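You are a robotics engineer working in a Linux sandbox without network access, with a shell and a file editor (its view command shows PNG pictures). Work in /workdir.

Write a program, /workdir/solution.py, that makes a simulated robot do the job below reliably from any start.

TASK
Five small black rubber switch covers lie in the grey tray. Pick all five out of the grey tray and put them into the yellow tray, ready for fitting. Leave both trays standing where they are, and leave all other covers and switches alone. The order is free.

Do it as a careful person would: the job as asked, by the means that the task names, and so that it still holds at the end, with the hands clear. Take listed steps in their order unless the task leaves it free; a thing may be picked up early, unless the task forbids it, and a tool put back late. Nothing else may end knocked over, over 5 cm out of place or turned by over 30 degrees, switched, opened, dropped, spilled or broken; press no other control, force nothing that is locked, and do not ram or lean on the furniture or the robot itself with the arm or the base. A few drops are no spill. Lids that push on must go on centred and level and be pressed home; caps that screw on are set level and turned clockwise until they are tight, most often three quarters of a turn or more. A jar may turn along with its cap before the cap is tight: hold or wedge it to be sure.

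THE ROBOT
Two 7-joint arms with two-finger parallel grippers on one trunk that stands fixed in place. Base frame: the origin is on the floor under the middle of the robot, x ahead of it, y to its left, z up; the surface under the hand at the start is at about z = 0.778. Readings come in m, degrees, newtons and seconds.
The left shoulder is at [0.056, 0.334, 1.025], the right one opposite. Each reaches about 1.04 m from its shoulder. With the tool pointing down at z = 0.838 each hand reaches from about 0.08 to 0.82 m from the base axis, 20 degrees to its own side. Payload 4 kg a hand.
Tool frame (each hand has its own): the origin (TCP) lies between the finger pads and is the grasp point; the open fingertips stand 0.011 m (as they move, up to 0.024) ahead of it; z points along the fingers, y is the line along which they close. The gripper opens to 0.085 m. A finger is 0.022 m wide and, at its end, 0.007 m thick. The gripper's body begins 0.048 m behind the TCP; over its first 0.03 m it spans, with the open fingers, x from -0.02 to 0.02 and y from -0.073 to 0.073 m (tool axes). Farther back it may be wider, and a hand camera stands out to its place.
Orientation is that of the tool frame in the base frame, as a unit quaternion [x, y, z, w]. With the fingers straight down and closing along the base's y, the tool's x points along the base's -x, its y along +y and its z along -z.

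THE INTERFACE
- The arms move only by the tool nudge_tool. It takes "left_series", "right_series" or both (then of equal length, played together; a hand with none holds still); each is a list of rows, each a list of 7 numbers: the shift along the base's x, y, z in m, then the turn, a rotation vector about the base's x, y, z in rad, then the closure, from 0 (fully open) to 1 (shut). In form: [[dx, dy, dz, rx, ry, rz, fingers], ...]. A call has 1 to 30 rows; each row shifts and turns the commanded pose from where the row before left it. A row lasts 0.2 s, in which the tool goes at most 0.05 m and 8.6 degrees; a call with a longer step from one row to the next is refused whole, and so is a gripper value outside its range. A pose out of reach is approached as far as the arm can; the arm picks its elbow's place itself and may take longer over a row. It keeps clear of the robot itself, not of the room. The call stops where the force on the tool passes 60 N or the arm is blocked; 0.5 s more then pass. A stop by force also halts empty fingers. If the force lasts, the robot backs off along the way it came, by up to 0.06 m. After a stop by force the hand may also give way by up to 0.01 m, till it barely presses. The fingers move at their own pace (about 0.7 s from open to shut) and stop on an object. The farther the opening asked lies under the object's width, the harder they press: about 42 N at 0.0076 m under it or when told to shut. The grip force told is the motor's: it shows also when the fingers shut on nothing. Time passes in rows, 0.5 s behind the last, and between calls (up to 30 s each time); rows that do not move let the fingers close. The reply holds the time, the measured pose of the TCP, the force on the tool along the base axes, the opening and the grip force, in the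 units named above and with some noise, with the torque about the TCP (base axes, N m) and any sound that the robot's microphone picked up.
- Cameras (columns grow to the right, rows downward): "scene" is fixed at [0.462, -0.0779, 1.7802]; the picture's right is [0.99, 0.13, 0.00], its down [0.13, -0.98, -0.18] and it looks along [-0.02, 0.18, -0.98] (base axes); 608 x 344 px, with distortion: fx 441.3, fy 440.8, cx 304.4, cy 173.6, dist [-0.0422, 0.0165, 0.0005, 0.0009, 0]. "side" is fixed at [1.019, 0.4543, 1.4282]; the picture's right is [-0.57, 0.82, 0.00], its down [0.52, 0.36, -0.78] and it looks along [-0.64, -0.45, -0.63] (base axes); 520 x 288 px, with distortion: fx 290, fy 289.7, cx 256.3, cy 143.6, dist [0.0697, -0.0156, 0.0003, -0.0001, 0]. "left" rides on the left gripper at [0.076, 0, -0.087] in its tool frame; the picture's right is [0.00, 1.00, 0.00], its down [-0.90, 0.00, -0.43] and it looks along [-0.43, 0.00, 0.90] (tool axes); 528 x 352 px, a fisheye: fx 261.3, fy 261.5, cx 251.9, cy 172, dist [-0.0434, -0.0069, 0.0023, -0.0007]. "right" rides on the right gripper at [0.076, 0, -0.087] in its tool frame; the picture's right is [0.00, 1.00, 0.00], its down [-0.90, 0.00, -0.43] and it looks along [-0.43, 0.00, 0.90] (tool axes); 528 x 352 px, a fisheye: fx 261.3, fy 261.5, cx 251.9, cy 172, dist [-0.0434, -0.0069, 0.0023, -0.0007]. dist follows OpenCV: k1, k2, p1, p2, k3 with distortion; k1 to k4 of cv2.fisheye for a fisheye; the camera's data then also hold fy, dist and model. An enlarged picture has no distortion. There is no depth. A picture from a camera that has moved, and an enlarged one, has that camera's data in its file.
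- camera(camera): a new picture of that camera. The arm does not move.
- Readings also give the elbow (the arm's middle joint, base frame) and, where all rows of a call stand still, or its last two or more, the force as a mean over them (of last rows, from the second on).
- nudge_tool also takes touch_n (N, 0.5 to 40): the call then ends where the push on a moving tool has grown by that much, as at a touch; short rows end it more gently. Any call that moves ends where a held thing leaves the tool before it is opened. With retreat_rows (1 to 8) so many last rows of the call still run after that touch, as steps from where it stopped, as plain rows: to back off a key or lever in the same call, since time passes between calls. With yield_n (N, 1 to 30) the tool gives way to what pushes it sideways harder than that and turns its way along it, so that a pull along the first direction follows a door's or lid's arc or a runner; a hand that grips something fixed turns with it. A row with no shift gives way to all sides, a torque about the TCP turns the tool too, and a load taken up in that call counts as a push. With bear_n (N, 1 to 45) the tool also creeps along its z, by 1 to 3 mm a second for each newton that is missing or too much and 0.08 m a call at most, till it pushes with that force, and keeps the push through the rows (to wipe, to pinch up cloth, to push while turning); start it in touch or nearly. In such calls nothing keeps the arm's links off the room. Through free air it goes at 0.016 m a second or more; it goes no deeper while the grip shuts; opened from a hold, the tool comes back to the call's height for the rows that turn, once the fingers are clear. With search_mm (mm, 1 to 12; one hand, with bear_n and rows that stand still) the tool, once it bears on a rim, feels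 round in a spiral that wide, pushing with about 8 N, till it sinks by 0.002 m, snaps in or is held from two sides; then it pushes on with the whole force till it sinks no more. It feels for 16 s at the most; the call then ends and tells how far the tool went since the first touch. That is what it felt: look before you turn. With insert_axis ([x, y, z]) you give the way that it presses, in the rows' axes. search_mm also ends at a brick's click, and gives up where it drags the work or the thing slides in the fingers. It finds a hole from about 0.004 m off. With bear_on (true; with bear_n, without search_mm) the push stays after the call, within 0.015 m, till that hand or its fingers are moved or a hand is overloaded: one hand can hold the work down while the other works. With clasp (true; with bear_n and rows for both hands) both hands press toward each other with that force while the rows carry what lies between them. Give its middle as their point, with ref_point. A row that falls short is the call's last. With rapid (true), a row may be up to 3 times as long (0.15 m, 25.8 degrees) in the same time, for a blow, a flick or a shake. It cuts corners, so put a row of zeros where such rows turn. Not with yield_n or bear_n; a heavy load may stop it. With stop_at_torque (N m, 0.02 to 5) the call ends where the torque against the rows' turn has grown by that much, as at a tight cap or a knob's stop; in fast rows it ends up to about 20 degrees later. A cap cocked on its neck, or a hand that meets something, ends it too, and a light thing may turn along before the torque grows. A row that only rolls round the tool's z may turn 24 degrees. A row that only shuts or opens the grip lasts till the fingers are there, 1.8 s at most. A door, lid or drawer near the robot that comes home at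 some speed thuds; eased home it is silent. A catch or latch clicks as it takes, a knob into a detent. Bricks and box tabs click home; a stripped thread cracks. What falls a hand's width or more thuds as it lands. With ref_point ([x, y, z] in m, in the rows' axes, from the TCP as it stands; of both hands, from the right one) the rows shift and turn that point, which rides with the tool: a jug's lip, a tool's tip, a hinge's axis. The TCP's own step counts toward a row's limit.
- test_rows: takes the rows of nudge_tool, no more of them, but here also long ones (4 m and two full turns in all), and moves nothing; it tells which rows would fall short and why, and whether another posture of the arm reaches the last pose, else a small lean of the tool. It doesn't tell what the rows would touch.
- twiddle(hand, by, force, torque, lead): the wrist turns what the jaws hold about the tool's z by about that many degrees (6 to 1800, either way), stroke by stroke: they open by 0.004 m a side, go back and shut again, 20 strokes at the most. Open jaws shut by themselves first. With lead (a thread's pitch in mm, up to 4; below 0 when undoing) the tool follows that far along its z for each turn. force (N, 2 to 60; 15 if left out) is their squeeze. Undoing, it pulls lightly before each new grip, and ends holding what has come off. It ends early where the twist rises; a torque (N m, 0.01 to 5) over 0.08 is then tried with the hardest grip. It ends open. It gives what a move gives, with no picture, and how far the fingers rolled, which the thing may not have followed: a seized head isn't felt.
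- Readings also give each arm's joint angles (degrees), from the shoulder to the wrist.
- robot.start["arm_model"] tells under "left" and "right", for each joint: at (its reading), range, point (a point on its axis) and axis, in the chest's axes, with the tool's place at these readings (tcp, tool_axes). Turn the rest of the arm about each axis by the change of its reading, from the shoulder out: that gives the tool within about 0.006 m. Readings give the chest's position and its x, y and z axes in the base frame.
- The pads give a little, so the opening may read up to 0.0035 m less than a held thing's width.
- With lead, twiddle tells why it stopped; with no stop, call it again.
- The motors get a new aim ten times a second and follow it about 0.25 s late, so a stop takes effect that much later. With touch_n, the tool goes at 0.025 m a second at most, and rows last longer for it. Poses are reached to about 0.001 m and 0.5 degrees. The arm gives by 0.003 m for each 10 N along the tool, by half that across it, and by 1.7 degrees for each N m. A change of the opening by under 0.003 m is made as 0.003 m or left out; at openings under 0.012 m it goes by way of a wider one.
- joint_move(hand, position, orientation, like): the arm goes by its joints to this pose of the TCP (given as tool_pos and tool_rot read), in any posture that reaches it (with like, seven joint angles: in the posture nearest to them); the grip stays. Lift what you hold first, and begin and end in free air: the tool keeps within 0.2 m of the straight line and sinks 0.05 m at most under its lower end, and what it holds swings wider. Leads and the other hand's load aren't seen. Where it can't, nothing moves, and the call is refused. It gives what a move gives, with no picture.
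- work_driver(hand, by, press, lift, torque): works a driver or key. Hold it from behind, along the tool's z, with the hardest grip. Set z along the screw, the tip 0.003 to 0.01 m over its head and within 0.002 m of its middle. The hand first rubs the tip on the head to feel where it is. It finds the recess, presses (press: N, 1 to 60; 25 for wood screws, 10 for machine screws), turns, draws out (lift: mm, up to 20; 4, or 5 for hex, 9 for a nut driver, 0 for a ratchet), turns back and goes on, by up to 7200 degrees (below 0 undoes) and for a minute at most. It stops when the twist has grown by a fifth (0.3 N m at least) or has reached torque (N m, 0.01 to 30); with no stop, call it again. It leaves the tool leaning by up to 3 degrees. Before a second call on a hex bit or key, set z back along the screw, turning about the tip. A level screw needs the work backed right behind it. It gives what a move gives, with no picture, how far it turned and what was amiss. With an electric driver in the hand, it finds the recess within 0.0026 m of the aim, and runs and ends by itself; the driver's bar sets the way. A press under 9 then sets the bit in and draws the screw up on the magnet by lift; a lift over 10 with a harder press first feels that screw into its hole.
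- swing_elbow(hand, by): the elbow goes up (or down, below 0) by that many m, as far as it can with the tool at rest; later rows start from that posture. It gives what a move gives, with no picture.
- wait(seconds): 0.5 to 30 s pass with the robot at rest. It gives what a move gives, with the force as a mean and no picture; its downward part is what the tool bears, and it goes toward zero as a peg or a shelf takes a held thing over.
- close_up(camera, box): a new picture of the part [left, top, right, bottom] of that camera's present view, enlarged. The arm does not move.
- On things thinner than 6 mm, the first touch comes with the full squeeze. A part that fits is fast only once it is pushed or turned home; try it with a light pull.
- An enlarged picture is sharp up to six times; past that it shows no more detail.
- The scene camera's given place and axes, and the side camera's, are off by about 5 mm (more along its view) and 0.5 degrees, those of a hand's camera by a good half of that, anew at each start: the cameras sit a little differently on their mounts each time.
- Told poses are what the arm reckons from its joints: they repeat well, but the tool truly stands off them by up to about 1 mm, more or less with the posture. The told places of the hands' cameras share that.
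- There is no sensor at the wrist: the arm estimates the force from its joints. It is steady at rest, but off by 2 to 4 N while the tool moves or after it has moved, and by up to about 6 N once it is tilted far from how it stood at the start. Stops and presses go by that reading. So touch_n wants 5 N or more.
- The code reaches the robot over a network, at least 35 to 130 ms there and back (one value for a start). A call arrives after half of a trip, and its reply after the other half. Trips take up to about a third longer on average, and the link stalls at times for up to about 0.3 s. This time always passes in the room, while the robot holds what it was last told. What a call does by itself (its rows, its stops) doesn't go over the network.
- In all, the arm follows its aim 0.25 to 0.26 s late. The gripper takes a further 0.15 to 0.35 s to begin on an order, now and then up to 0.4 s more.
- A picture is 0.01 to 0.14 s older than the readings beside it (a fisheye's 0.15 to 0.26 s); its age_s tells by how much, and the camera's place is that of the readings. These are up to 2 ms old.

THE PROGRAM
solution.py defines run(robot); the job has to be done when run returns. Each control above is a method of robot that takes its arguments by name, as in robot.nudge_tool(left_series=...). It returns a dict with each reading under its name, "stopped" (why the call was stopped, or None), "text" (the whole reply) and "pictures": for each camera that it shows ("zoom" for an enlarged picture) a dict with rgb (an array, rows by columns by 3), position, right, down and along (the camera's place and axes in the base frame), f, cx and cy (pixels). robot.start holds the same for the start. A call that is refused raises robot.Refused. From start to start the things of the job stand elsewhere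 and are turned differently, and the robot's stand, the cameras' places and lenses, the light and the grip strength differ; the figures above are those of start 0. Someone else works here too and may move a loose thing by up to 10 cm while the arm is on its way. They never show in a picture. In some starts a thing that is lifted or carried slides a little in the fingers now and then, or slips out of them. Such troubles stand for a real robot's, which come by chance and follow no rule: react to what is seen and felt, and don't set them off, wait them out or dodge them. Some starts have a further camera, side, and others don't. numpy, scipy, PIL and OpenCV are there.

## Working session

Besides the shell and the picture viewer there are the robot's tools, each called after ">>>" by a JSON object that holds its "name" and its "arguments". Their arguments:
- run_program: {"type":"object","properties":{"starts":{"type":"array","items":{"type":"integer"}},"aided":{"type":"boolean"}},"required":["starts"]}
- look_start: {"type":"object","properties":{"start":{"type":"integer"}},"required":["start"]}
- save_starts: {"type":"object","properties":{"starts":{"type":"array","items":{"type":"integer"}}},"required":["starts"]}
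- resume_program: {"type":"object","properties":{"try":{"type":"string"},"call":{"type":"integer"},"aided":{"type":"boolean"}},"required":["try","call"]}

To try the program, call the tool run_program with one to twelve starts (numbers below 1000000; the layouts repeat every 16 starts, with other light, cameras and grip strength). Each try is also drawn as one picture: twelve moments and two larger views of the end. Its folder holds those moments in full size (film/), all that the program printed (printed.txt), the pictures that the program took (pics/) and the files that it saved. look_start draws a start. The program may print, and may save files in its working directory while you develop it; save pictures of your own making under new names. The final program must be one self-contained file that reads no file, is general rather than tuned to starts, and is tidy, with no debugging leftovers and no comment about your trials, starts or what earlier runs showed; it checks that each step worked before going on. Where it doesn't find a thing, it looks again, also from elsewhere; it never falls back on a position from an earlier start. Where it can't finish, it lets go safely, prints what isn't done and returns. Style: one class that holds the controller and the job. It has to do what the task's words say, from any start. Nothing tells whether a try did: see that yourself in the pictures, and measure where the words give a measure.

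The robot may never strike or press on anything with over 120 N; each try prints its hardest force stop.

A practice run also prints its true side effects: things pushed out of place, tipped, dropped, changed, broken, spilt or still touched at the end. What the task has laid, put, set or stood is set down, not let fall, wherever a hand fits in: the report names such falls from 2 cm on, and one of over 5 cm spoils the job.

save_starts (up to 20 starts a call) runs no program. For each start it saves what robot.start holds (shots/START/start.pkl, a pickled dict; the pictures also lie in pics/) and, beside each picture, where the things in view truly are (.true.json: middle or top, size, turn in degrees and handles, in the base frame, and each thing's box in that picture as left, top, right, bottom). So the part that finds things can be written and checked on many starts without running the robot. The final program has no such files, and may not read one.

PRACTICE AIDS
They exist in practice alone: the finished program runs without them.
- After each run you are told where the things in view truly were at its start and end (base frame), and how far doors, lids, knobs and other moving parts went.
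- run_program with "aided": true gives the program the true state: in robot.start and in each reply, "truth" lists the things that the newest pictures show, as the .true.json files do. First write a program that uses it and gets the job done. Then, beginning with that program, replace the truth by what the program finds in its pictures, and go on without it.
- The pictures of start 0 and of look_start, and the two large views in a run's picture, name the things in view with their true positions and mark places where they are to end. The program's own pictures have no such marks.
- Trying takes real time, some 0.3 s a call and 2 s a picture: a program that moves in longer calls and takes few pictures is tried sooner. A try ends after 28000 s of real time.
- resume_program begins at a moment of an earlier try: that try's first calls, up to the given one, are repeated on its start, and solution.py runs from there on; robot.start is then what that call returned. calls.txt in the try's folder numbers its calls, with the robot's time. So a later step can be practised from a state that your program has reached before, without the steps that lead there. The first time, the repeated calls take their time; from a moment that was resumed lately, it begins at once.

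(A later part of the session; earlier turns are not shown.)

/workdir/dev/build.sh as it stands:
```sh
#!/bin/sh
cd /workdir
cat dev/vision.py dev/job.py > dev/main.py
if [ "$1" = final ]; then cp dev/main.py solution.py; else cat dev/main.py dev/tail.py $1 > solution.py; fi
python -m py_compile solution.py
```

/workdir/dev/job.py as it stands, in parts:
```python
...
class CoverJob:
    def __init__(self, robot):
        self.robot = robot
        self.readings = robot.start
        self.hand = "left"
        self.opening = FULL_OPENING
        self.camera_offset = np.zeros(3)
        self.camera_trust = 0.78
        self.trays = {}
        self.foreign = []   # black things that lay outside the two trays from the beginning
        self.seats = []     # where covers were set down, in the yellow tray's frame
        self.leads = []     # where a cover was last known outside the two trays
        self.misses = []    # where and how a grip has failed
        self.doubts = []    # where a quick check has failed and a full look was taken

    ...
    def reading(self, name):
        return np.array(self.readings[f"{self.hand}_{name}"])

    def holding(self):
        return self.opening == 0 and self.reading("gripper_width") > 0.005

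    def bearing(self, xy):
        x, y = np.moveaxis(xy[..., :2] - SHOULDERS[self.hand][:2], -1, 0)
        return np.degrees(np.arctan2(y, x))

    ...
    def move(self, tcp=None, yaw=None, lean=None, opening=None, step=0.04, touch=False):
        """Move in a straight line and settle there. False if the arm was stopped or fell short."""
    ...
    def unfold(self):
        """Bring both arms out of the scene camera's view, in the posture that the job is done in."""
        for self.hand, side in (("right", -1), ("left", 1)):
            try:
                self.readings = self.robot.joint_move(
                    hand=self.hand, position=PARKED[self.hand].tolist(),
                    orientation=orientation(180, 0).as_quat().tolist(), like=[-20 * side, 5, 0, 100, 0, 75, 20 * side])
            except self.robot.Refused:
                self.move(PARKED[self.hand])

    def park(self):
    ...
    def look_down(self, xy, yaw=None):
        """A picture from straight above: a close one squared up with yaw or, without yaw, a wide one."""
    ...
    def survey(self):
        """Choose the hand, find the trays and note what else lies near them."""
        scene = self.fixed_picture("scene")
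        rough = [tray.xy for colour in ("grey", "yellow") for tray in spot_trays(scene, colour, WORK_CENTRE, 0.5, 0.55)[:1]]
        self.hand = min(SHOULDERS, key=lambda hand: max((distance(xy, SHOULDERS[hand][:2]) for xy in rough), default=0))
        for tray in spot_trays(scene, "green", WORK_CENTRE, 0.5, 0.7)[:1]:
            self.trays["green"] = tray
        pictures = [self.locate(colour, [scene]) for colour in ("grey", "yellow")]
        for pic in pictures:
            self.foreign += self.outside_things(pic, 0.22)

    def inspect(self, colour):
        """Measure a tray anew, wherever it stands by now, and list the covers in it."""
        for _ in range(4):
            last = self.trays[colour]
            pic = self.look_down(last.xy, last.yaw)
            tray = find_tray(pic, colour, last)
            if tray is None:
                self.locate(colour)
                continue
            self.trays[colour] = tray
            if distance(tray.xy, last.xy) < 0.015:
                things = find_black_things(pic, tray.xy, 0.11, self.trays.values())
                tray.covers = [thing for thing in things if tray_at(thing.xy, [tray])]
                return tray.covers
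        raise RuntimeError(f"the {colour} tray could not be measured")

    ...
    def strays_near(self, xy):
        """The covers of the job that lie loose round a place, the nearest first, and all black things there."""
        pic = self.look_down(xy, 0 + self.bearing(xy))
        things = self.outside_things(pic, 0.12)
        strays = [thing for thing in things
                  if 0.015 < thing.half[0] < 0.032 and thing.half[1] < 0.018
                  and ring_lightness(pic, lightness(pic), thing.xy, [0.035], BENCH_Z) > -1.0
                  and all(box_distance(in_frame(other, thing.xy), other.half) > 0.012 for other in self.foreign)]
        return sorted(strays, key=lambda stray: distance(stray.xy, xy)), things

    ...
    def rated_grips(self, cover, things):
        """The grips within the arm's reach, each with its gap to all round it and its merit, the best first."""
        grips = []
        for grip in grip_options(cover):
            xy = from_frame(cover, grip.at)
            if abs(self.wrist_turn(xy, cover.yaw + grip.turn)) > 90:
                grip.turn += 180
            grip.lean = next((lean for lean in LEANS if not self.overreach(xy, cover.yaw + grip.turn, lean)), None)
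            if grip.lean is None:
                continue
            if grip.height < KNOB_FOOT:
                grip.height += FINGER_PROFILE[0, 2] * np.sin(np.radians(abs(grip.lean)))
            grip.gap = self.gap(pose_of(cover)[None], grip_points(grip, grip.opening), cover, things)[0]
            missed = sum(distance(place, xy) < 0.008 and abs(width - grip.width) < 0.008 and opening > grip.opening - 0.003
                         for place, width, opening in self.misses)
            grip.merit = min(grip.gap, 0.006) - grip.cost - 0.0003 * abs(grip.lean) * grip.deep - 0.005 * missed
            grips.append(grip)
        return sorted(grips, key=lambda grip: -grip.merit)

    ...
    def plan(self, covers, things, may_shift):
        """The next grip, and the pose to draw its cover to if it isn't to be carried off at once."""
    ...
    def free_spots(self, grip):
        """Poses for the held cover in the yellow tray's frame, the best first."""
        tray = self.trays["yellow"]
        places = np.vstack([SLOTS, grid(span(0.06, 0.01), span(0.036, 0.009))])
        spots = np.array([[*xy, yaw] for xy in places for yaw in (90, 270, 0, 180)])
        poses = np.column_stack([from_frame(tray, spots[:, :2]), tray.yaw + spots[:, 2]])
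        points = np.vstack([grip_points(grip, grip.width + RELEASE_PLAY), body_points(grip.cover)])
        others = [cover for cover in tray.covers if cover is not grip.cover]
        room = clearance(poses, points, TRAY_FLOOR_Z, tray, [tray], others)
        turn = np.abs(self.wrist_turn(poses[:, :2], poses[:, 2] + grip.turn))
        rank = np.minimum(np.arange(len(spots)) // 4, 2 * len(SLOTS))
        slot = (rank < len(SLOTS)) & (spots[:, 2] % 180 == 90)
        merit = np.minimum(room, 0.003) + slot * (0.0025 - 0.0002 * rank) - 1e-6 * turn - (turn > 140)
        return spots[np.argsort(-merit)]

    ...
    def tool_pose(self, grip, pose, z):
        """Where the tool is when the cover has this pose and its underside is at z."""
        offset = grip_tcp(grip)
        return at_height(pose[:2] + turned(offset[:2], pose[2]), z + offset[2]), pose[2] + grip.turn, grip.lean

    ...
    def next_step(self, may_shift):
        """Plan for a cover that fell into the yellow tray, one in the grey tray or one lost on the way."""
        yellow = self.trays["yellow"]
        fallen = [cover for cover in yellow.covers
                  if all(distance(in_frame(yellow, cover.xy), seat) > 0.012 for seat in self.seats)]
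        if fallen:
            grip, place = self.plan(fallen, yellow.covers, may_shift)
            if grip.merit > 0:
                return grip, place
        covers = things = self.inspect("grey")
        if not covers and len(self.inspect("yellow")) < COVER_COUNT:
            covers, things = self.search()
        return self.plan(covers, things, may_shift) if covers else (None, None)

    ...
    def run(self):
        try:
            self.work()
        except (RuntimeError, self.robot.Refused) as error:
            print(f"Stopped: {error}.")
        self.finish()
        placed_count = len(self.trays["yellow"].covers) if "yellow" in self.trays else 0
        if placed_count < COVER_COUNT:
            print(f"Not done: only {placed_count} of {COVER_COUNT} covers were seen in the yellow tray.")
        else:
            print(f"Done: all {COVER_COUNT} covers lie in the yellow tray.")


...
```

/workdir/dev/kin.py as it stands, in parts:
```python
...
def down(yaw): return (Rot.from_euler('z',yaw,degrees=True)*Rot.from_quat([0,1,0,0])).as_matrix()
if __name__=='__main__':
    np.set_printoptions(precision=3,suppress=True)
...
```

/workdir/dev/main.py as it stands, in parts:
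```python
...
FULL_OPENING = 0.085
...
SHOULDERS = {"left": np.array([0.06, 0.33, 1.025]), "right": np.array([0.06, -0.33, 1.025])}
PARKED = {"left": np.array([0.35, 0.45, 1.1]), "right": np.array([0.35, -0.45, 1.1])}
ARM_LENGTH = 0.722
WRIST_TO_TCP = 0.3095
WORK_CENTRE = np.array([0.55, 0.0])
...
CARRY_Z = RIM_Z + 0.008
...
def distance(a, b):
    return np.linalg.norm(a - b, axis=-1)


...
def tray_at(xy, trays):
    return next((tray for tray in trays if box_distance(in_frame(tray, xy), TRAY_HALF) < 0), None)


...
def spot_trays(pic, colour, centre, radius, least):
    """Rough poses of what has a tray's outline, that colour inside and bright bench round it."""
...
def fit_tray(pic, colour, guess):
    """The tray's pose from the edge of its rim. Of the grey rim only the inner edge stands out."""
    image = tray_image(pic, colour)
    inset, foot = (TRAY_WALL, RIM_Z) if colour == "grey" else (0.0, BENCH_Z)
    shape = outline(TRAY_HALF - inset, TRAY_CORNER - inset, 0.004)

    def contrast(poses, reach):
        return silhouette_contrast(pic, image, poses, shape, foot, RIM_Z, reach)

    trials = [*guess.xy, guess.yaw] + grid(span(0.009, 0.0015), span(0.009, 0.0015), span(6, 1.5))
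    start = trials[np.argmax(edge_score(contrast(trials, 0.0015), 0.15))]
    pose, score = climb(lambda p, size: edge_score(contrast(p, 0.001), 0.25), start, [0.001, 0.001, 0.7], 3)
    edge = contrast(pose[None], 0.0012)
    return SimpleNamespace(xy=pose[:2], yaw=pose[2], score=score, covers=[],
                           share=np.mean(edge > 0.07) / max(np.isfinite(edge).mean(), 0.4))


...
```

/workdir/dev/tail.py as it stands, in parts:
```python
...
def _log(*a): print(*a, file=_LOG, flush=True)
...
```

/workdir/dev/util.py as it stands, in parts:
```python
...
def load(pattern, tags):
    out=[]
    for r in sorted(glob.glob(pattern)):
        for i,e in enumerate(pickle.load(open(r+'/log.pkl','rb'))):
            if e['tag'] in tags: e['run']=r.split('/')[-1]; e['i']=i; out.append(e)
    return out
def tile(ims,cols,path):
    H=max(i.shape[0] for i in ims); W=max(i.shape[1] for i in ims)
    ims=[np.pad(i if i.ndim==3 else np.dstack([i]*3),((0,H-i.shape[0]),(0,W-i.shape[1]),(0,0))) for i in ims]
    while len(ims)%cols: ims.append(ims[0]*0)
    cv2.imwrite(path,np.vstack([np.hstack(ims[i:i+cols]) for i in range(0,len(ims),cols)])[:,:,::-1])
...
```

```bash
cd /workdir && python - <<'EOF'
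import re
j=open('dev/job.py').read(); v=open('dev/vision.py').read()
def rep(s,a,b):
    assert s.count(a)==1,(a,s.count(a)); return s.replace(a,b)
j=rep(j,"self.look_down(xy, 0 + self.bearing(xy))","self.look_down(xy, self.bearing(xy))")
j=rep(j,'''        for self.hand, side in (("right", -1), ("left", 1)):
            try:
                self.readings = self.robot.joint_move(
                    hand=self.hand, position=PARKED[self.hand].tolist(),
                    orientation=orientation(180, 0).as_quat().tolist(), like=[-20 * side, 5, 0, 100, 0, 75, 20 * side])
            except self.robot.Refused:
                self.move(PARKED[self.hand])
''','''        for hand in ("right", "left"):
            self.hand = hand
            try:
                self.readings = self.robot.joint_move(hand=hand, position=PARKED[hand].tolist(), like=POSTURES[hand],
                                                      orientation=orientation(180, 0).as_quat().tolist())
            except self.robot.Refused:
                self.move(PARKED[hand])
''')
v=rep(v,'ARM_LENGTH = 0.722','POSTURES = {"left": [-20, 5, 0, 100, 0, 75, 20], "right": [20, 5, 0, 100, 0, 75, -20]}\nARM_LENGTH = 0.722')
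v=rep(v,'score=score, covers=[],\n                           share','score=score,\n                           share')
j=rep(j,'        self.trays = {}\n','        self.trays = {}\n        self.contents = {"grey": [], "yellow": []}\n')
j=rep(j,'''                tray.covers = [thing for thing in things if tray_at(thing.xy, [tray])]
                return tray.covers
''','''                self.contents[colour] = [thing for thing in things if tray_at(thing.xy, [tray])]
                return self.contents[colour]
''')
j=rep(j,'for cover in tray.covers if cover is not grip.cover','for cover in self.contents["yellow"] if cover is not grip.cover')
j=rep(j,'''        yellow = self.trays["yellow"]
        fallen = [cover for cover in yellow.covers
''','''        yellow = self.trays["yellow"]
        fallen = [cover for cover in self.contents["yellow"]
''')
j=rep(j,'self.plan(fallen, yellow.covers, may_shift)','self.plan(fallen, self.contents["yellow"], may_shift)')
j=rep(j,'len(self.trays["yellow"].covers) if "yellow" in self.trays else 0','len(self.contents["yellow"])')
j=rep(j,'''        rough = [tray.xy for colour in ("grey", "yellow") for tray in spot_trays(scene, colour, WORK_CENTRE, 0.5, 0.55)[:1]]
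        self.hand = min(SHOULDERS, key=lambda hand: max((distance(xy, SHOULDERS[hand][:2]) for xy in rough), default=0))
''','''        places = np.array([WORK_CENTRE] + [tray.xy for colour in ("grey", "yellow")
                                           for tray in spot_trays(scene, colour, WORK_CENTRE, 0.5, 0.55)[:1]])
        self.hand = min(SHOULDERS, key=lambda hand: distance(places, SHOULDERS[hand][:2]).max())
''')
j=rep(j,'''            missed = sum(distance(place, xy) < 0.008 and abs(width - grip.width) < 0.008 and opening > grip.opening - 0.003
                         for place, width, opening in self.misses)
''','''            missed = sum(distance(place, xy) < 0.008 and abs(width - grip.width) < 0.008
                         and opening > grip.opening - 0.003 for place, width, opening in self.misses)
''')
open('dev/job.py','w').write(j); open('dev/vision.py','w').write(v)
EOF
cat > dev/drop.py <<'EOF'


# ---- development: injected drops ----
_rng = None
_orig_carry = CoverJob.carry
def _carry(self, grip, pose, z, step=0.03, touch=False):
    global _rng
    if _rng is None:
        _rng = np.random.default_rng(int(self.robot.start['pictures']['scene']['rgb'].sum())); self._drops = 0
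    tcp = self.tool_pose(grip, pose, z)[0]; here = self.reading('tool_pos')
    if z == CARRY_Z and distance(tcp[:2], here[:2]) > 0.1 and self._drops < 5 and _rng.random() < 0.6:
        self._drops += 1
        f = _rng.choice([_rng.uniform(0, 0.15), _rng.uniform(0.1, 0.9), _rng.uniform(0.85, 1.0)], p=[0.3, 0.5, 0.2])
        r = self.robot.r
        d = tcp - here; n = max(int(distance(d, 0) / 0.03), 1); k = int(round(f * n))
        w = self.reading('gripper_width'); c = 1 - min((w + 0.012) / FULL_OPENING, 1)
        tilt = _rng.normal(0, 0.06, 3)
        rows = [[*d / n, 0, 0, 0, 1.0]] * max(k - 2, 0) + [[*d / n, *tilt, c]] * min(2, k) + [[*(d / n if k + 2 < n else 0 * d), *tilt * 0, c]] * 2 + [[0] * 6 + [c]] * 2
        r.nudge_tool(**{self.hand + '_series': np.array(rows).tolist()})
        self.readings = self.robot.nudge_tool(**{self.hand + '_series': [[0, 0, 0, *(-tilt * min(2, k) / 2), 1.0]] * 2 + [[0] * 6 + [1.0]] * 3})
        _log('INJECT drop f %.2f at %s' % (f, here + d * f))
        if not self.holding():
            self.leads.append(self.reading('tool_pos')[:2]); return False
    return _orig_carry(self, grip, pose, z, step, touch)
CoverJob.carry = _carry
EOF
dev/build.sh dev/drop.py; awk 'length>120{print FILENAME": "FNR": "length}' dev/main.py
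```

```text
dev/main.py: 140: 121
```

>>> {"name": "run_program", "arguments": {"starts": [16,17,18,19], "aided": true}}

```text
start 16: the program ran to its end; ended at 388 s after 205 calls; force stops 0; side effects: new rubber cover was let fall 4 cm into its place; new rubber cover was let fall 5 cm into its place; picture: runs/011_start16/film.png
truly, at the start (base frame, m): new rubber cover middle [0.726, 0.103, 0.79], turned -133.0 degrees; yellow rework tray middle [0.396, -0.003, 0.8], turned 50.0 degrees; new rubber cover middle [0.741, 0.156, 0.79], turned -135.0 degrees; new rubber cover middle [0.682, 0.091, 0.79], turned -133.0 degrees; new rubber cover middle [0.778, 0.119, 0.79], turned -135.0 degrees; new rubber cover middle [0.72, 0.048, 0.79], turned -135.0 degrees; cover's boot middle [0.751, 0.165, 0.8], slid to 0.0 (shut 0.0, open 0.004); grey counting tray middle [0.735, 0.113, 0.8], turned -135.0 degrees
truly, at the end (base frame, m): new rubber cover middle [0.348, -0.019, 0.79], turned 140.0 degrees; yellow rework tray middle [0.396, -0.003, 0.8], turned 50.0 degrees; new rubber cover middle [0.374, 0.015, 0.79], turned 140.0 degrees; new rubber cover middle [0.59, 0.063, 0.786], turned 38.0 degrees; new rubber cover middle [0.401, 0.046, 0.79], turned 141.0 degrees; new rubber cover middle [0.546, 0.017, 0.786], turned -95.0 degrees; parts scale tare button middle [0.632, -0.314, 0.799], slid to -0.0 (shut 0.0, open 0.002)
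truly, parts that move: cover's boot slides from 0 (shut) to 4 (open) mm: 0 at the start, 0 to 0.1 on the way, 0 at the end; parts scale tare button slides from 0 (shut) to 2 (open) mm: -0 at the start, -0 to -0 on the way, -0 at the end; count reset button slides from 0 (shut) to 4 (open) mm: -0 at the start, -0 to -0 on the way, -0 at the end; tester's air valve turns from 0 (shut) to 90 (open) degrees: 90 at the start, 90 to 90 on the way, 90 at the end; start button slides from 0 (shut) to 4 (open) mm: -0 at the start, -0 to -0 on the way, -0 at the end; tester's power switch turns from 0 (shut) to 90 (open) degrees: 90 at the start, 90 to 90 on the way, 90 at the end
Stopped: row 1 steps farther than a row can; nothing moved.
Not done: only 3 of 5 covers were seen in the yellow tray.
calls 201 time 388.3 leads 5 misses 0 doubts 0

start 17: the program ran to its end; ended at 570 s after 330 calls; force stops 0; side effects: none; picture: runs/011_start17/film.png
truly, at the start (base frame, m): new rubber cover middle [0.656, 0.033, 0.79], turned -133.0 degrees; yellow rework tray middle [0.416, 0.007, 0.8], turned -116.0 degrees; new rubber cover middle [0.67, 0.085, 0.79], turned -135.0 degrees; new rubber cover middle [0.612, 0.02, 0.79], turned -133.0 degrees; new rubber cover middle [0.707, 0.048, 0.79], turned -135.0 degrees; new rubber cover middle [0.649, -0.022, 0.79], turned -135.0 degrees; parts scale tare button middle [0.562, -0.385, 0.799], slid to -0.0 (shut 0.0, open 0.002); green OK tray middle [0.647, -0.173, 0.802], turned -135.0 degrees; tester's air valve middle [0.815, -0.256, 0.968], turned to 90.0 degrees (shut 0.0, open 90.0); parts scale middle [0.661, -0.406, 0.789], turned -135.0 degrees; cover's boot middle [0.621, 0.03, 0.8],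 slid to 0.0 (shut 0.0, open 0.004); count reset button middle [0.87, -0.212, 0.968], slid to -0.0 (shut 0.0, open 0.004); cover's boot middle [0.68, 0.095, 0.8], slid to 0.0 (shut 0.0, open 0.004); cover's boot middle [0.665, 0.043, 0.8], slid to 0.0 (shut 0.0, open 0.004); grey counting tray middle [0.665, 0.043, 0.8], turned -135.0 degrees; cover's boot middle [0.717, 0.058, 0.8], slid to 0.0 (shut 0.0, open 0.004)
truly, at the end (base frame, m): new rubber cover middle [0.37, -0.021, 0.79], turned 151.0 degrees; yellow rework tray middle [0.414, 0.003, 0.8], turned -118.0 degrees; new rubber cover middle [0.391, 0.016, 0.79], turned 152.0 degrees; new rubber cover middle [0.419, -0.034, 0.792], turned -28.0 degrees; new rubber cover middle [0.462, 0.013, 0.79], turned -116.0 degrees; new rubber cover middle [0.411, 0.053, 0.79], turned -28.0 degrees; parts scale tare button middle [0.562, -0.385, 0.799], slid to -0.0 (shut 0.0, open 0.002); parts scale middle [0.661, -0.406, 0.789], turned -135.0 degrees
truly, parts that move: parts scale tare button slides from 0 (shut) to 2 (open) mm: -0 at the start, -0 to -0 on the way, -0 at the end; tester's air valve turns from 0 (shut) to 90 (open) degrees: 90 at the start, 90 to 90 on the way, 90 at the end; cover's boot slides from 0 (shut) to 4 (open) mm: 0 at the start, 0 to 0.3 on the way, 0.1 at the end; count reset button slides from 0 (shut) to 4 (open) mm: -0 at the start, -0 to -0 on the way, -0 at the end
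Done: all 5 covers lie in the yellow tray.
calls 325 time 569.5 leads 15 misses 4 doubts 4

start 18: the program ran to its end; ended at 516 s after 306 calls; force stops 0; side effects: none; picture: runs/011_start18/film.png
truly, at the start (base frame, m): new rubber cover middle [0.691, 0.068, 0.79], turned -133.0 degrees; yellow rework tray middle [0.361, -0.088, 0.8], turned -168.0 degrees; new rubber cover middle [0.706, 0.121, 0.79], turned -135.0 degrees; new rubber cover middle [0.647, 0.055, 0.79], turned -133.0 degrees; new rubber cover middle [0.743, 0.084, 0.79], turned -135.0 degrees; new rubber cover middle [0.684, 0.013, 0.79], turned -135.0 degrees; green OK tray middle [0.682, -0.138, 0.802], turned -135.0 degrees; parts scale tare button middle [0.597, -0.349, 0.799], slid to -0.0 (shut 0.0, open 0.002); cover's boot middle [0.656, 0.065, 0.8], slid to 0.0 (shut 0.0, open 0.004); cover's boot middle [0.694, 0.023, 0.8], slid to 0.0 (shut 0.0, open 0.004); cover's boot middle [0.716, 0.13, 0.8], slid to 0.0 (shut 0.0, open 0.004); cover's boot middle [0.701, 0.078, 0.8], slid to 0.0 (shut 0.0, open 0.004); grey counting tray middle [0.7, 0.078, 0.8], turned -135.0 degrees; parts scale middle [0.697, -0.371, 0.789], turned -135.0 degrees; cover's boot middle [0.752, 0.093, 0.8], slid to 0.0 (shut 0.0, open 0.004)
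truly, at the end (base frame, m): new rubber cover middle [0.365, -0.096, 0.79], turned -88.0 degrees; yellow rework tray middle [0.383, -0.069, 0.8], turned -177.0 degrees; new rubber cover middle [0.384, -0.038, 0.79], turned 93.0 degrees; new rubber cover middle [0.407, -0.094, 0.79], turned 95.0 degrees; new rubber cover middle [0.341, -0.043, 0.79], turned 92.0 degrees; new rubber cover middle [0.424, -0.039, 0.79], turned 93.0 degrees; parts scale tare button middle [0.597, -0.349, 0.799], slid to -0.0 (shut 0.0, open 0.002)
truly, parts that move: parts scale tare button slides from 0 (shut) to 2 (open) mm: -0 at the start, -0 to -0 on the way, -0 at the end; cover's boot slides from 0 (shut) to 4 (open) mm: 0 at the start, 0 to 0.4 on the way, 0 at the end; start button slides from 0 (shut) to 4 (open) mm: -0 at the start, -0 to -0 on the way, -0 at the end; count reset button slides from 0 (shut) to 4 (open) mm: -0 at the start, -0 to -0 on the way, -0 at the end; tester's air valve turns from 0 (shut) to 90 (open) degrees: 90 at the start, 90 to 90 on the way, 90 at the end; tester's power switch turns from 0 (shut) to 90 (open) degrees: 90 at the start, 90 to 90 on the way, 90 at the end
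Stopped: a cover lies out of reach.
Not done: only 4 of 5 covers were seen in the yellow tray.
calls 301 time 515.9 leads 10 misses 1 doubts 5

start 19: the program ran to its end; ended at 562 s after 326 calls; force stops 0; side effects: none; picture: runs/011_start19/film.png
truly, at the start (base frame, m): new rubber cover middle [0.691, 0.068, 0.79], turned -133.0 degrees; yellow rework tray middle [0.438, -0.089, 0.8], turned -36.0 degrees; new rubber cover middle [0.706, 0.12, 0.79], turned -135.0 degrees; new rubber cover middle [0.647, 0.055, 0.79], turned -133.0 degrees; new rubber cover middle [0.743, 0.084, 0.79], turned -135.0 degrees; new rubber cover middle [0.684, 0.013, 0.79], turned -135.0 degrees; cover's boot middle [0.656, 0.065, 0.8], slid to 0.0 (shut 0.0, open 0.004); parts scale tare button middle [0.597, -0.349, 0.799], slid to -0.0 (shut 0.0, open 0.002); cover's boot middle [0.701, 0.078, 0.8], slid to 0.0 (shut 0.0, open 0.004); cover's boot middle [0.716, 0.13, 0.8], slid to 0.0 (shut 0.0, open 0.004); grey counting tray middle [0.7, 0.078, 0.8], turned -135.0 degrees; green OK tray middle [0.682, -0.138, 0.802], turned -135.0 degrees; cover's boot middle [0.694, 0.023, 0.8], slid to 0.0 (shut 0.0, open 0.004)
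truly, at the end (base frame, m): new rubber cover middle [0.458, -0.137, 0.79], turned 54.0 degrees; yellow rework tray middle [0.438, -0.089, 0.8], turned -36.0 degrees; new rubber cover middle [0.472, -0.078, 0.79], turned -126.0 degrees; new rubber cover middle [0.422, -0.112, 0.79], turned 55.0 degrees; new rubber cover middle [0.433, -0.056, 0.792], turned 53.0 degrees; new rubber cover middle [0.389, -0.087, 0.79], turned 54.0 degrees; parts scale tare button middle [0.597, -0.349, 0.799], slid to -0.0 (shut 0.0, open 0.002); cover's boot middle [0.45, -0.148, 0.8], slid to 0.0 (shut 0.0, open 0.004); cover's boot middle [0.414, -0.123, 0.8], slid to 0.0 (shut 0.0, open 0.004)
truly, parts that move: cover's boot slides from 0 (shut) to 4 (open) mm: 0 at the start, 0 to 0.9 on the way, 0 at the end; parts scale tare button slides from 0 (shut) to 2 (open) mm: -0 at the start, -0 to -0 on the way, -0 at the end; tester's air valve turns from 0 (shut) to 90 (open) degrees: 90 at the start, 90 to 90 on the way, 90 at the end
Done: all 5 covers lie in the yellow tray.
calls 322 time 562.0 leads 16 misses 3 doubts 4
```

```bash
cd /workdir && cat > dev/sum.sh <<'EOF'
#!/bin/sh
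# condensed log: skips the routine lines
grep -vE "RESULT (True|None)| up 1 half .* tilt 0$" runs/$1/log.txt | grep -vE '^    [0-9].*(\] +|\] )$' | sed 's/j \[[^]]*\]//; s/ cam \[.*//; s/; the commanded.*//; s/ others .*//; s/array//g; s/  */ /g; s/(left hand)//; s/the force on the tool changed.*/TOUCH/; s/the held thing left.*/LOST/' | cut -c1-170
EOF
chmod +x dev/sum.sh; dev/sum.sh 011_start18 | grep -v "inspect grey" | tail -n +5
```

```text
19 deliver RESULT False
22 inspect yellow [ 0.3628 -0.0893] 12.7 score 0.96
24 plan grip at [-0.014 0. ] turn 270 lean -6 w 0.010 op 0.024 h 0.0140 gap 0.0070 merit 0.0069 cover [0.7451 0.0834] 225 up 1 -> [ 0.7151 0.0684 224.625 ]
35 plan grip at [0.002 0. ] turn 0 lean 0 w 0.022 op 0.036 h 0.0012 gap 0.0045 merit 0.0044 cover [0.7164 0.0684] 225 up 1 -> None
49 inspect yellow [ 0.3623 -0.0895] 12.7 score 0.95
51 plan grip at [-0.014 0. ] turn 270 lean -3 w 0.010 op 0.024 h 0.0140 gap 0.0070 merit 0.0069 cover [0.689 0.013] 225 up 1 -> [ 0.709 0.063 224.625]
53 still_there RESULT False
53 take RESULT False
55 plan grip at [-0.014 0. ] turn 270 lean -3 w 0.010 op 0.024 h 0.0140 gap 0.0070 merit 0.0069 cover [0.6887 0.0128] 225 up 1 -> [ 0.7087 0.0628 224.625 ]
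57 first_doubt RESULT False
66 plan grip at [0.002 0. ] turn 0 lean 0 w 0.022 op 0.036 h 0.0012 gap 0.0063 merit 0.0059 cover [0.7102 0.0638] 226 up 1 -> None
80 inspect yellow [ 0.3625 -0.0893] 12.7 score 0.96
82 plan grip at [-0.014 0. ] turn 240 lean 0 w 0.010 op 0.024 h 0.0140 gap 0.0061 merit 0.0069 cover [0.7105 0.1206] 225 up 1 -> [ 0.7205 0.1106 224.625 ]
93 plan grip at [0.002 0. ] turn 0 lean 0 w 0.022 op 0.036 h 0.0012 gap 0.0070 merit 0.0059 cover [0.722 0.1116] 224 up 1 -> None
107 inspect yellow [ 0.3622 -0.0888] 12.6 score 0.95
109 plan grip at [-0.014 0. ] turn 0 lean 0 w 0.010 op 0.024 h 0.0140 gap 0.0070 merit 0.0069 cover [0.654 0.0556] 227 up 1 -> [ 0.664 0.0506 226.875 ]
120 plan grip at [0.002 0. ] turn 0 lean 0 w 0.022 op 0.036 h 0.0012 gap 0.0070 merit 0.0059 cover [0.6649 0.0488] 228 up 1 -> None
INJECT drop f 0.44 at [ 0.5273 -0.0175 0.8566]
126 deliver RESULT False
129 inspect yellow [ 0.3622 -0.0888] 12.6 score 0.96
 [-0.0405 0.014 ] 0 up 0 half [0.0105 0.01 ] sc 0.00 err [ 4.7 -13.9] dyaw -90 tilt 0
129 plan grip at [0.002 0. ] turn 180 lean 0 w 0.020 op 0.034 h 0.0012 gap 0.0070 merit 0.0059 cover [ 0.3197 -0.0839] 13 up 0 -> None
 131 take 249.8 [0.3216, -0.0837, 0.813] F [1.0, 2.7, 1.8] w 0.0337 ['stopped in row 12 : TOUCH
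131 take RESULT False
134 inspect yellow [ 0.3622 -0.0888] 12.6 score 0.96
138 inspect yellow [ 0.362 -0.0893] 12.7 score 0.96
 [-0.0405 0.014 ] 0 up 0 half [0.0105 0.01 ] sc 0.00 err [ 4.4 -14.5] dyaw -90 tilt 0
140 strays_near [ 0.4677 -0.0461] [(([ 0.4825, -0.0392]), 330, ([0.025, 0.011]), True, 'err [ 2.5 -0.2] dyaw -0 tilt 161'), (([ 0.5447, -0.0094]), 235, ([0.025, 0.011]), 
140 plan grip at [0.008 0. ] turn 180 lean 0 w 0.022 op 0.036 h 0.0012 gap 0.0070 merit 0.0053 cover [ 0.4825 -0.0392] 330 up 1 -> None
154 inspect yellow [ 0.3622 -0.0888] 12.7 score 0.95
 [-0.0192 -0.0271] 270 up 1 half [0.025 0.011] sc 0.87 err [ 1.5 -2.4] dyaw 2 tilt 161
 [-0.0405 0.014 ] 0 up 0 half [0.0105 0.01 ] sc 0.00 err [ 4.7 -14. ] dyaw -90 tilt 0
158 inspect yellow [ 0.3622 -0.0888] 12.5 score 0.95
 [-0.0189 -0.0273] 270 up 1 half [0.025 0.011] sc 0.88 err [ 1.7 -2.5] dyaw 2 tilt 161
 [-0.0405 0.014 ] 0 up 0 half [0.0105 0.01 ] sc 0.00 err [ 4.7 -13.9] dyaw -90 tilt 0
160 strays_near [ 0.4825 -0.0392] [(([ 0.5449, -0.0098]), 235, ([0.025, 0.011]), True, 'err [2.9 0.2] dyaw -1 tilt 0')]
162 strays_near [ 0.5449 -0.0098] [(([ 0.5442, -0.0102]), 236, ([0.025, 0.011]), True, 'err [ 2.2 -0.2] dyaw -0 tilt 0')]
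162 plan grip at [0.002 0. ] turn 180 lean 0 w 0.022 op 0.036 h 0.0012 gap 0.0070 merit 0.0059 cover [ 0.5442 -0.0102] 236 up 1 -> None
INJECT drop f 0.03 at [ 0.5378 -0.0143 0.8557]
168 deliver RESULT False
171 inspect yellow [ 0.3622 -0.0888] 12.5 score 0.96
 [-0.0191 -0.0273] 270 up 1 half [0.025 0.011] sc 0.88 err [ 1.5 -2.5] dyaw 2 tilt 161
171 plan grip at [0.002 0. ] turn 0 lean 0 w 0.022 op 0.036 h 0.0012 gap 0.0050 merit 0.0048 cover [ 0.3165 -0.0708] 104 up 1 -> None
185 inspect yellow [ 0.3627 -0.0885] 12.5 score 0.96
 [-0.019 -0.0273] 271 up 1 half [0.025 0.011] sc 0.88 err [ 2.1 -2.3] dyaw 2 tilt 161
 [-0.04 0.0145] 45 up 0 half [0.0103 0.0103] sc 0.00 err [ 4.6 -14. ] dyaw -43 tilt 0
189 inspect yellow [ 0.3625 -0.0888] 12.5 score 0.96
 [-0.0188 -0.0272] 271 up 1 half [0.025 0.011] sc 0.88 err [ 2. -2.4] dyaw 2 tilt 161
 [-0.0395 0.015 ] -0 up 0 half [0.0105 0.01 ] sc 0.00 err [ 4.7 -13.7] dyaw -88 tilt 0
191 strays_near [ 0.4869 -0.0405] [(([0.4638, 0.0173]), 306, ([0.025, 0.011]), True, 'err [ 1.8 -1.7] dyaw -180 tilt 161')]
193 strays_near [0.4638 0.0173] [(([0.4624, 0.0185]), 126, ([0.025, 0.011]), True, 'err [ 0.4 -0.5] dyaw 0 tilt 161')]
193 plan grip at [0. 0.] turn 90 lean 0 w 0.050 op 0.064 h 0.0012 gap 0.0070 merit 0.0039 cover [0.4624 0.0185] 126 up 1 -> None
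INJECT drop f 0.13 at [0.4517 0.0031 0.853 ]
199 deliver RESULT False
202 inspect yellow [ 0.3622 -0.0885] 12.8 score 0.96
 [-0.0194 -0.0273] 270 up 1 half [0.025 0.011] sc 0.87 err [ 1.4 -2.4] dyaw 2 tilt 161
 [-0.0395 0.015 ] 0 up 0 half [0.0105 0.01 ] sc 0.00 err [ 4.4 -13.6] dyaw -88 tilt 0
206 inspect yellow [ 0.3625 -0.0885] 12.8 score 0.96
 [-0.0194 -0.0271] 270 up 1 half [0.025 0.011] sc 0.88 err [ 1.6 -2.3] dyaw 2 tilt 161
 [-0.0395 0.015 ] 0 up 0 half [0.0105 0.01 ] sc 0.00 err [ 4.7 -13.6] dyaw -88 tilt 0
208 strays_near [ 0.3986 -0.0703] [(([ 0.4504, -0.0095]), 140, ([0.025, 0.011]), True, 'err [3.4 2.5] dyaw 9 tilt 161'), (([ 0.2786, -0.0165]), 44, ([0.0219, 0.0094]), Fa
210 strays_near [ 0.4504 -0.0095] [(([ 0.4482, -0.0115]), 130, ([0.025, 0.011]), True, 'err [1.2 0.5] dyaw -1 tilt 161')]
210 plan grip at [0. 0.] turn 90 lean 0 w 0.050 op 0.064 h 0.0012 gap 0.0070 merit 0.0039 cover [ 0.4482 -0.0115] 130 up 1 -> None
INJECT drop f 0.84 at [ 0.3885 -0.086 0.8531]
216 deliver RESULT False
219 inspect yellow [ 0.3622 -0.0885] 12.5 score 0.95
 [-0.0188 -0.0273] 270 up 1 half [0.025 0.011] sc 0.80 err [ 1.7 -2.3] dyaw 2 tilt 161
 [ 0.0199 -0.0186] 129 up 1 half [0.025 0.011] sc 0.60 err [ 3.7 -1.4] dyaw 0 tilt 164
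 [-0.04 0.0145] 45 up 0 half [0.0103 0.0103] sc 0.00 err [ 4.1 -14. ] dyaw -44 tilt 0
219 plan grip at [-0.014 0. ] turn 300 lean 0 w 0.010 op 0.024 h 0.0140 gap 0.0070 merit 0.0069 cover [ 0.3857 -0.1024] 142 up 1 -> None
221 still_there RESULT False
221 take RESULT False
224 inspect yellow [ 0.3622 -0.089 ] 12.6 score 0.96
 [-0.019 -0.027] 270 up 1 half [0.025 0.011] sc 0.82 err [ 1.6 -2.5] dyaw 2 tilt 161
 [ 0.0197 -0.0184] 129 up 1 half [0.025 0.011] sc 0.61 err [ 3.5 -1.6] dyaw 0 tilt 164
 [-0.0398 0.0148] 135 up 0 half [0.0103 0.0099] sc 0.00 err [ 4.2 -14.3] dyaw 47 tilt 0
224 plan grip at [-0.014 0. ] turn 300 lean 0 w 0.010 op 0.024 h 0.0140 gap 0.0070 merit 0.0069 cover [ 0.3855 -0.1026] 142 up 1 -> None
226 first_doubt RESULT False
231 yellow_tray_stands RESULT False
 233 set_down 426.9 [0.3964, -0.1111, 0.8354] F [-0.4, 1.0, 2.9] w 0.0073 ['stopped in row 9 : TOUCH
233 set_down RESULT False
234 deliver RESULT False
239 inspect yellow [ 0.3842 -0.0698] 3.3 score 0.96
 [-0.0195 -0.0274] 271 up 1 half [0.025 0.011] sc 0.88 err [ 1.4 -2.3] dyaw 2 tilt 161
 [ 0.0285 -0.0239] 93 up 1 half [0.025 0.011] sc 0.88 err [ 2.1 -1. ] dyaw 1 tilt 161
239 plan grip at [0.002 0. ] turn 0 lean 0 w 0.022 op 0.036 h 0.0012 gap 0.0070 merit 0.0059 cover [ 0.4141 -0.092 ] 96 up 1 -> None
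253 inspect yellow [ 0.384 -0.07 ] 3.3 score 0.95
 [-0.0195 -0.0272] 271 up 1 half [0.025 0.011] sc 0.87 err [ 1.1 -2.3] dyaw 2 tilt 161
 [-0.04 0.0145] 135 up 0 half [0.0103 0.0103] sc 0.00 err [ 2.2 -14.8] dyaw 46 tilt 0
257 inspect yellow [ 0.3842 -0.0698] 3.3 score 0.96
 [-0.0194 -0.0273] 271 up 1 half [0.025 0.011] sc 0.87 err [ 1.5 -2.1] dyaw 2 tilt 161
 [-0.0405 0.0145] 135 up 0 half [0.0099 0.0099] sc 0.00 err [ 2. -14.6] dyaw 46 tilt 0
259 strays_near [ 0.3778 -0.1003] []
261 strays_near [ 0.4482 -0.0115] []
263 strays_near [ 0.5442 -0.0102] []
265 strays_near [ 0.5078 -0.1003] []
267 strays_near [0.3128 0.0123] []
269 strays_near [ 0.3128 -0.2129] []
271 strays_near [ 0.4428 -0.2129] [(([ 0.3301, -0.1876]), 135, ([0.0245, 0.0116]), False, 'err [-34.9 -91.6] dyaw -137 tilt 161')]
273 strays_near [ 0.3301 -0.1876] []
275 strays_near [0.5132 0.1011] [(([0.3718, 0.0851]), 1, ([0.0226, 0.0103]), False, 'err [-12.2 123.1] dyaw -92 tilt 0')]
277 strays_near [0.3718 0.0851] []
279 strays_near [0.3832 0.1011] []
281 strays_near [ 0.6169 -0.0405] []
283 strays_near [ 0.3569 -0.0405] []
285 strays_near [ 0.4219 -0.1531] []
287 strays_near [ 0.5519 -0.1531] []
289 strays_near [ 0.6742 -0.0102] []
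291 strays_near [0.6092 0.1024] []
293 strays_near [ 0.6092 -0.1228] []
295 strays_near [0.4683 0.052 ] []
297 strays_near [0.839 0.0765] [(([0.8903, 0.0234]), 226, ([0.025, 0.011]), True, 'err [466.3 62.4] dyaw 133 tilt 0')]
 298 strays_near 510.1 [0.7926, 0.086, 0.9215] F [-0.5, 3.3, 0.7] w 0.0851 ['left hand out of reach, approached as far as the arm can: row 1 (row 1: joint 4 at its end']
299 strays_near [0.8903 0.0234] [(([0.889 , 0.0231]), 226, ([0.025, 0.011]), True, 'err [465. 62.1] dyaw 133 tilt 0')]
 300 plan 511.3 [0.7911, 0.0866, 0.9315] F [-1.4, 0.7, 0.3] w 0.0851 ['left hand out of reach, approached as far as the arm can: row 1 (row 1: joint 4 at its end']
```

```bash
cd /workdir && cat > dev/view.py <<'EOF'
import sys,pickle; sys.path.insert(0,'dev')
from util import *
import vision as V
def view(items,cols=3,size=420,gamma=0.6):
    ims=[]
    for run,n in items:
        e=[e for e in pickle.load(open('runs/%s/log.pkl'%run,'rb')) if e['n']==n][0]
        im=e['pic']['rgb']; s=size/im.shape[1]
        im=(255*(cv2.resize(im,None,fx=s,fy=s,interpolation=cv2.INTER_AREA)/255.)**gamma).astype(np.uint8)
        cv2.putText(im,'%s %d'%(run[4:],n),(3,12),0,0.45,(255,0,255),1); ims.append(im)
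    tile(ims,cols,'dev/v.png')
if __name__=='__main__':
    run=None; it=[]
    for a in sys.argv[1:]:
        if a.isdigit(): it.append((run,int(a)))
        else: run=a
    view(it)
EOF
python dev/view.py 011_start18 129 219 257 271 275 299; grep survey runs/011_start18/log.txt | tail -1 | sed 's/array//g'; sed -n '/^224 plan/,/^234/p' runs/011_start18/log.txt | sed 's/j \[[^]]*\]//' | cut -c1-130
```

```text
7 survey left {'green': (([ 0.67 , -0.132]), 45), 'grey': (([0.7025, 0.0803]), 45), 'yellow': (([ 0.3635, -0.0883]), 13)} foreign [(([0.8667, 0.0619]), ([0.0228, 0.0097]), False), (([ 0.2128, -0.1126]), ([0.0285, 0.0085]), False), (([ 0.2319, -0.0531]), ([0.0313, 0.0227]), False), (([ 0.1937, -0.0318]), ([0.0145, 0.0035]), False)]
224 plan grip at [-0.014  0.   ] turn 300 lean 0 w 0.010 op 0.024 h 0.0140 gap 0.0070 merit 0.0069 cover [ 0.3855 -0.1026] 142 up 
    225 take 408.2 [0.3964, -0.1115, 0.861] F [1.8, 2.7, -1.6] w 0.024  
226 first_doubt RESULT False
226 still_there RESULT True
    227 take 411.1 [0.3964, -0.1116, 0.821] F [0.6, 2.6, 2.7] w 0.024  
    228 take 412.8 [0.3962, -0.1121, 0.8227] F [1.7, 2.7, 3.8] w 0.0112  
228 take RESULT True
    229 deliver 414.6 [0.397, -0.1107, 0.8676] F [-0.5, 1.3, 0.5] w 0.0077  
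    230 deliver 419.5 [0.3711, -0.084, 0.8698] F [-1.2, 1.4, 1.2] w 0.0073  
231 first_doubt RESULT True
231 yellow_tray_stands RESULT False
    232 deliver 424.6 [0.3953, -0.1106, 0.8687] F [-1.7, 2.2, -0.6] w 0.0073  
    233 set_down 426.9 [0.3964, -0.1111, 0.8354] F [-0.4, 1.0, 2.9] w 0.0073  ['stopped in row 9 (left hand): the force on the too
233 set_down RESULT False
    234 deliver 428.5 [0.3964, -0.111, 0.8354] F [-0.4, 1.3, 2.6] w 0.0167  
234 deliver RESULT False
```

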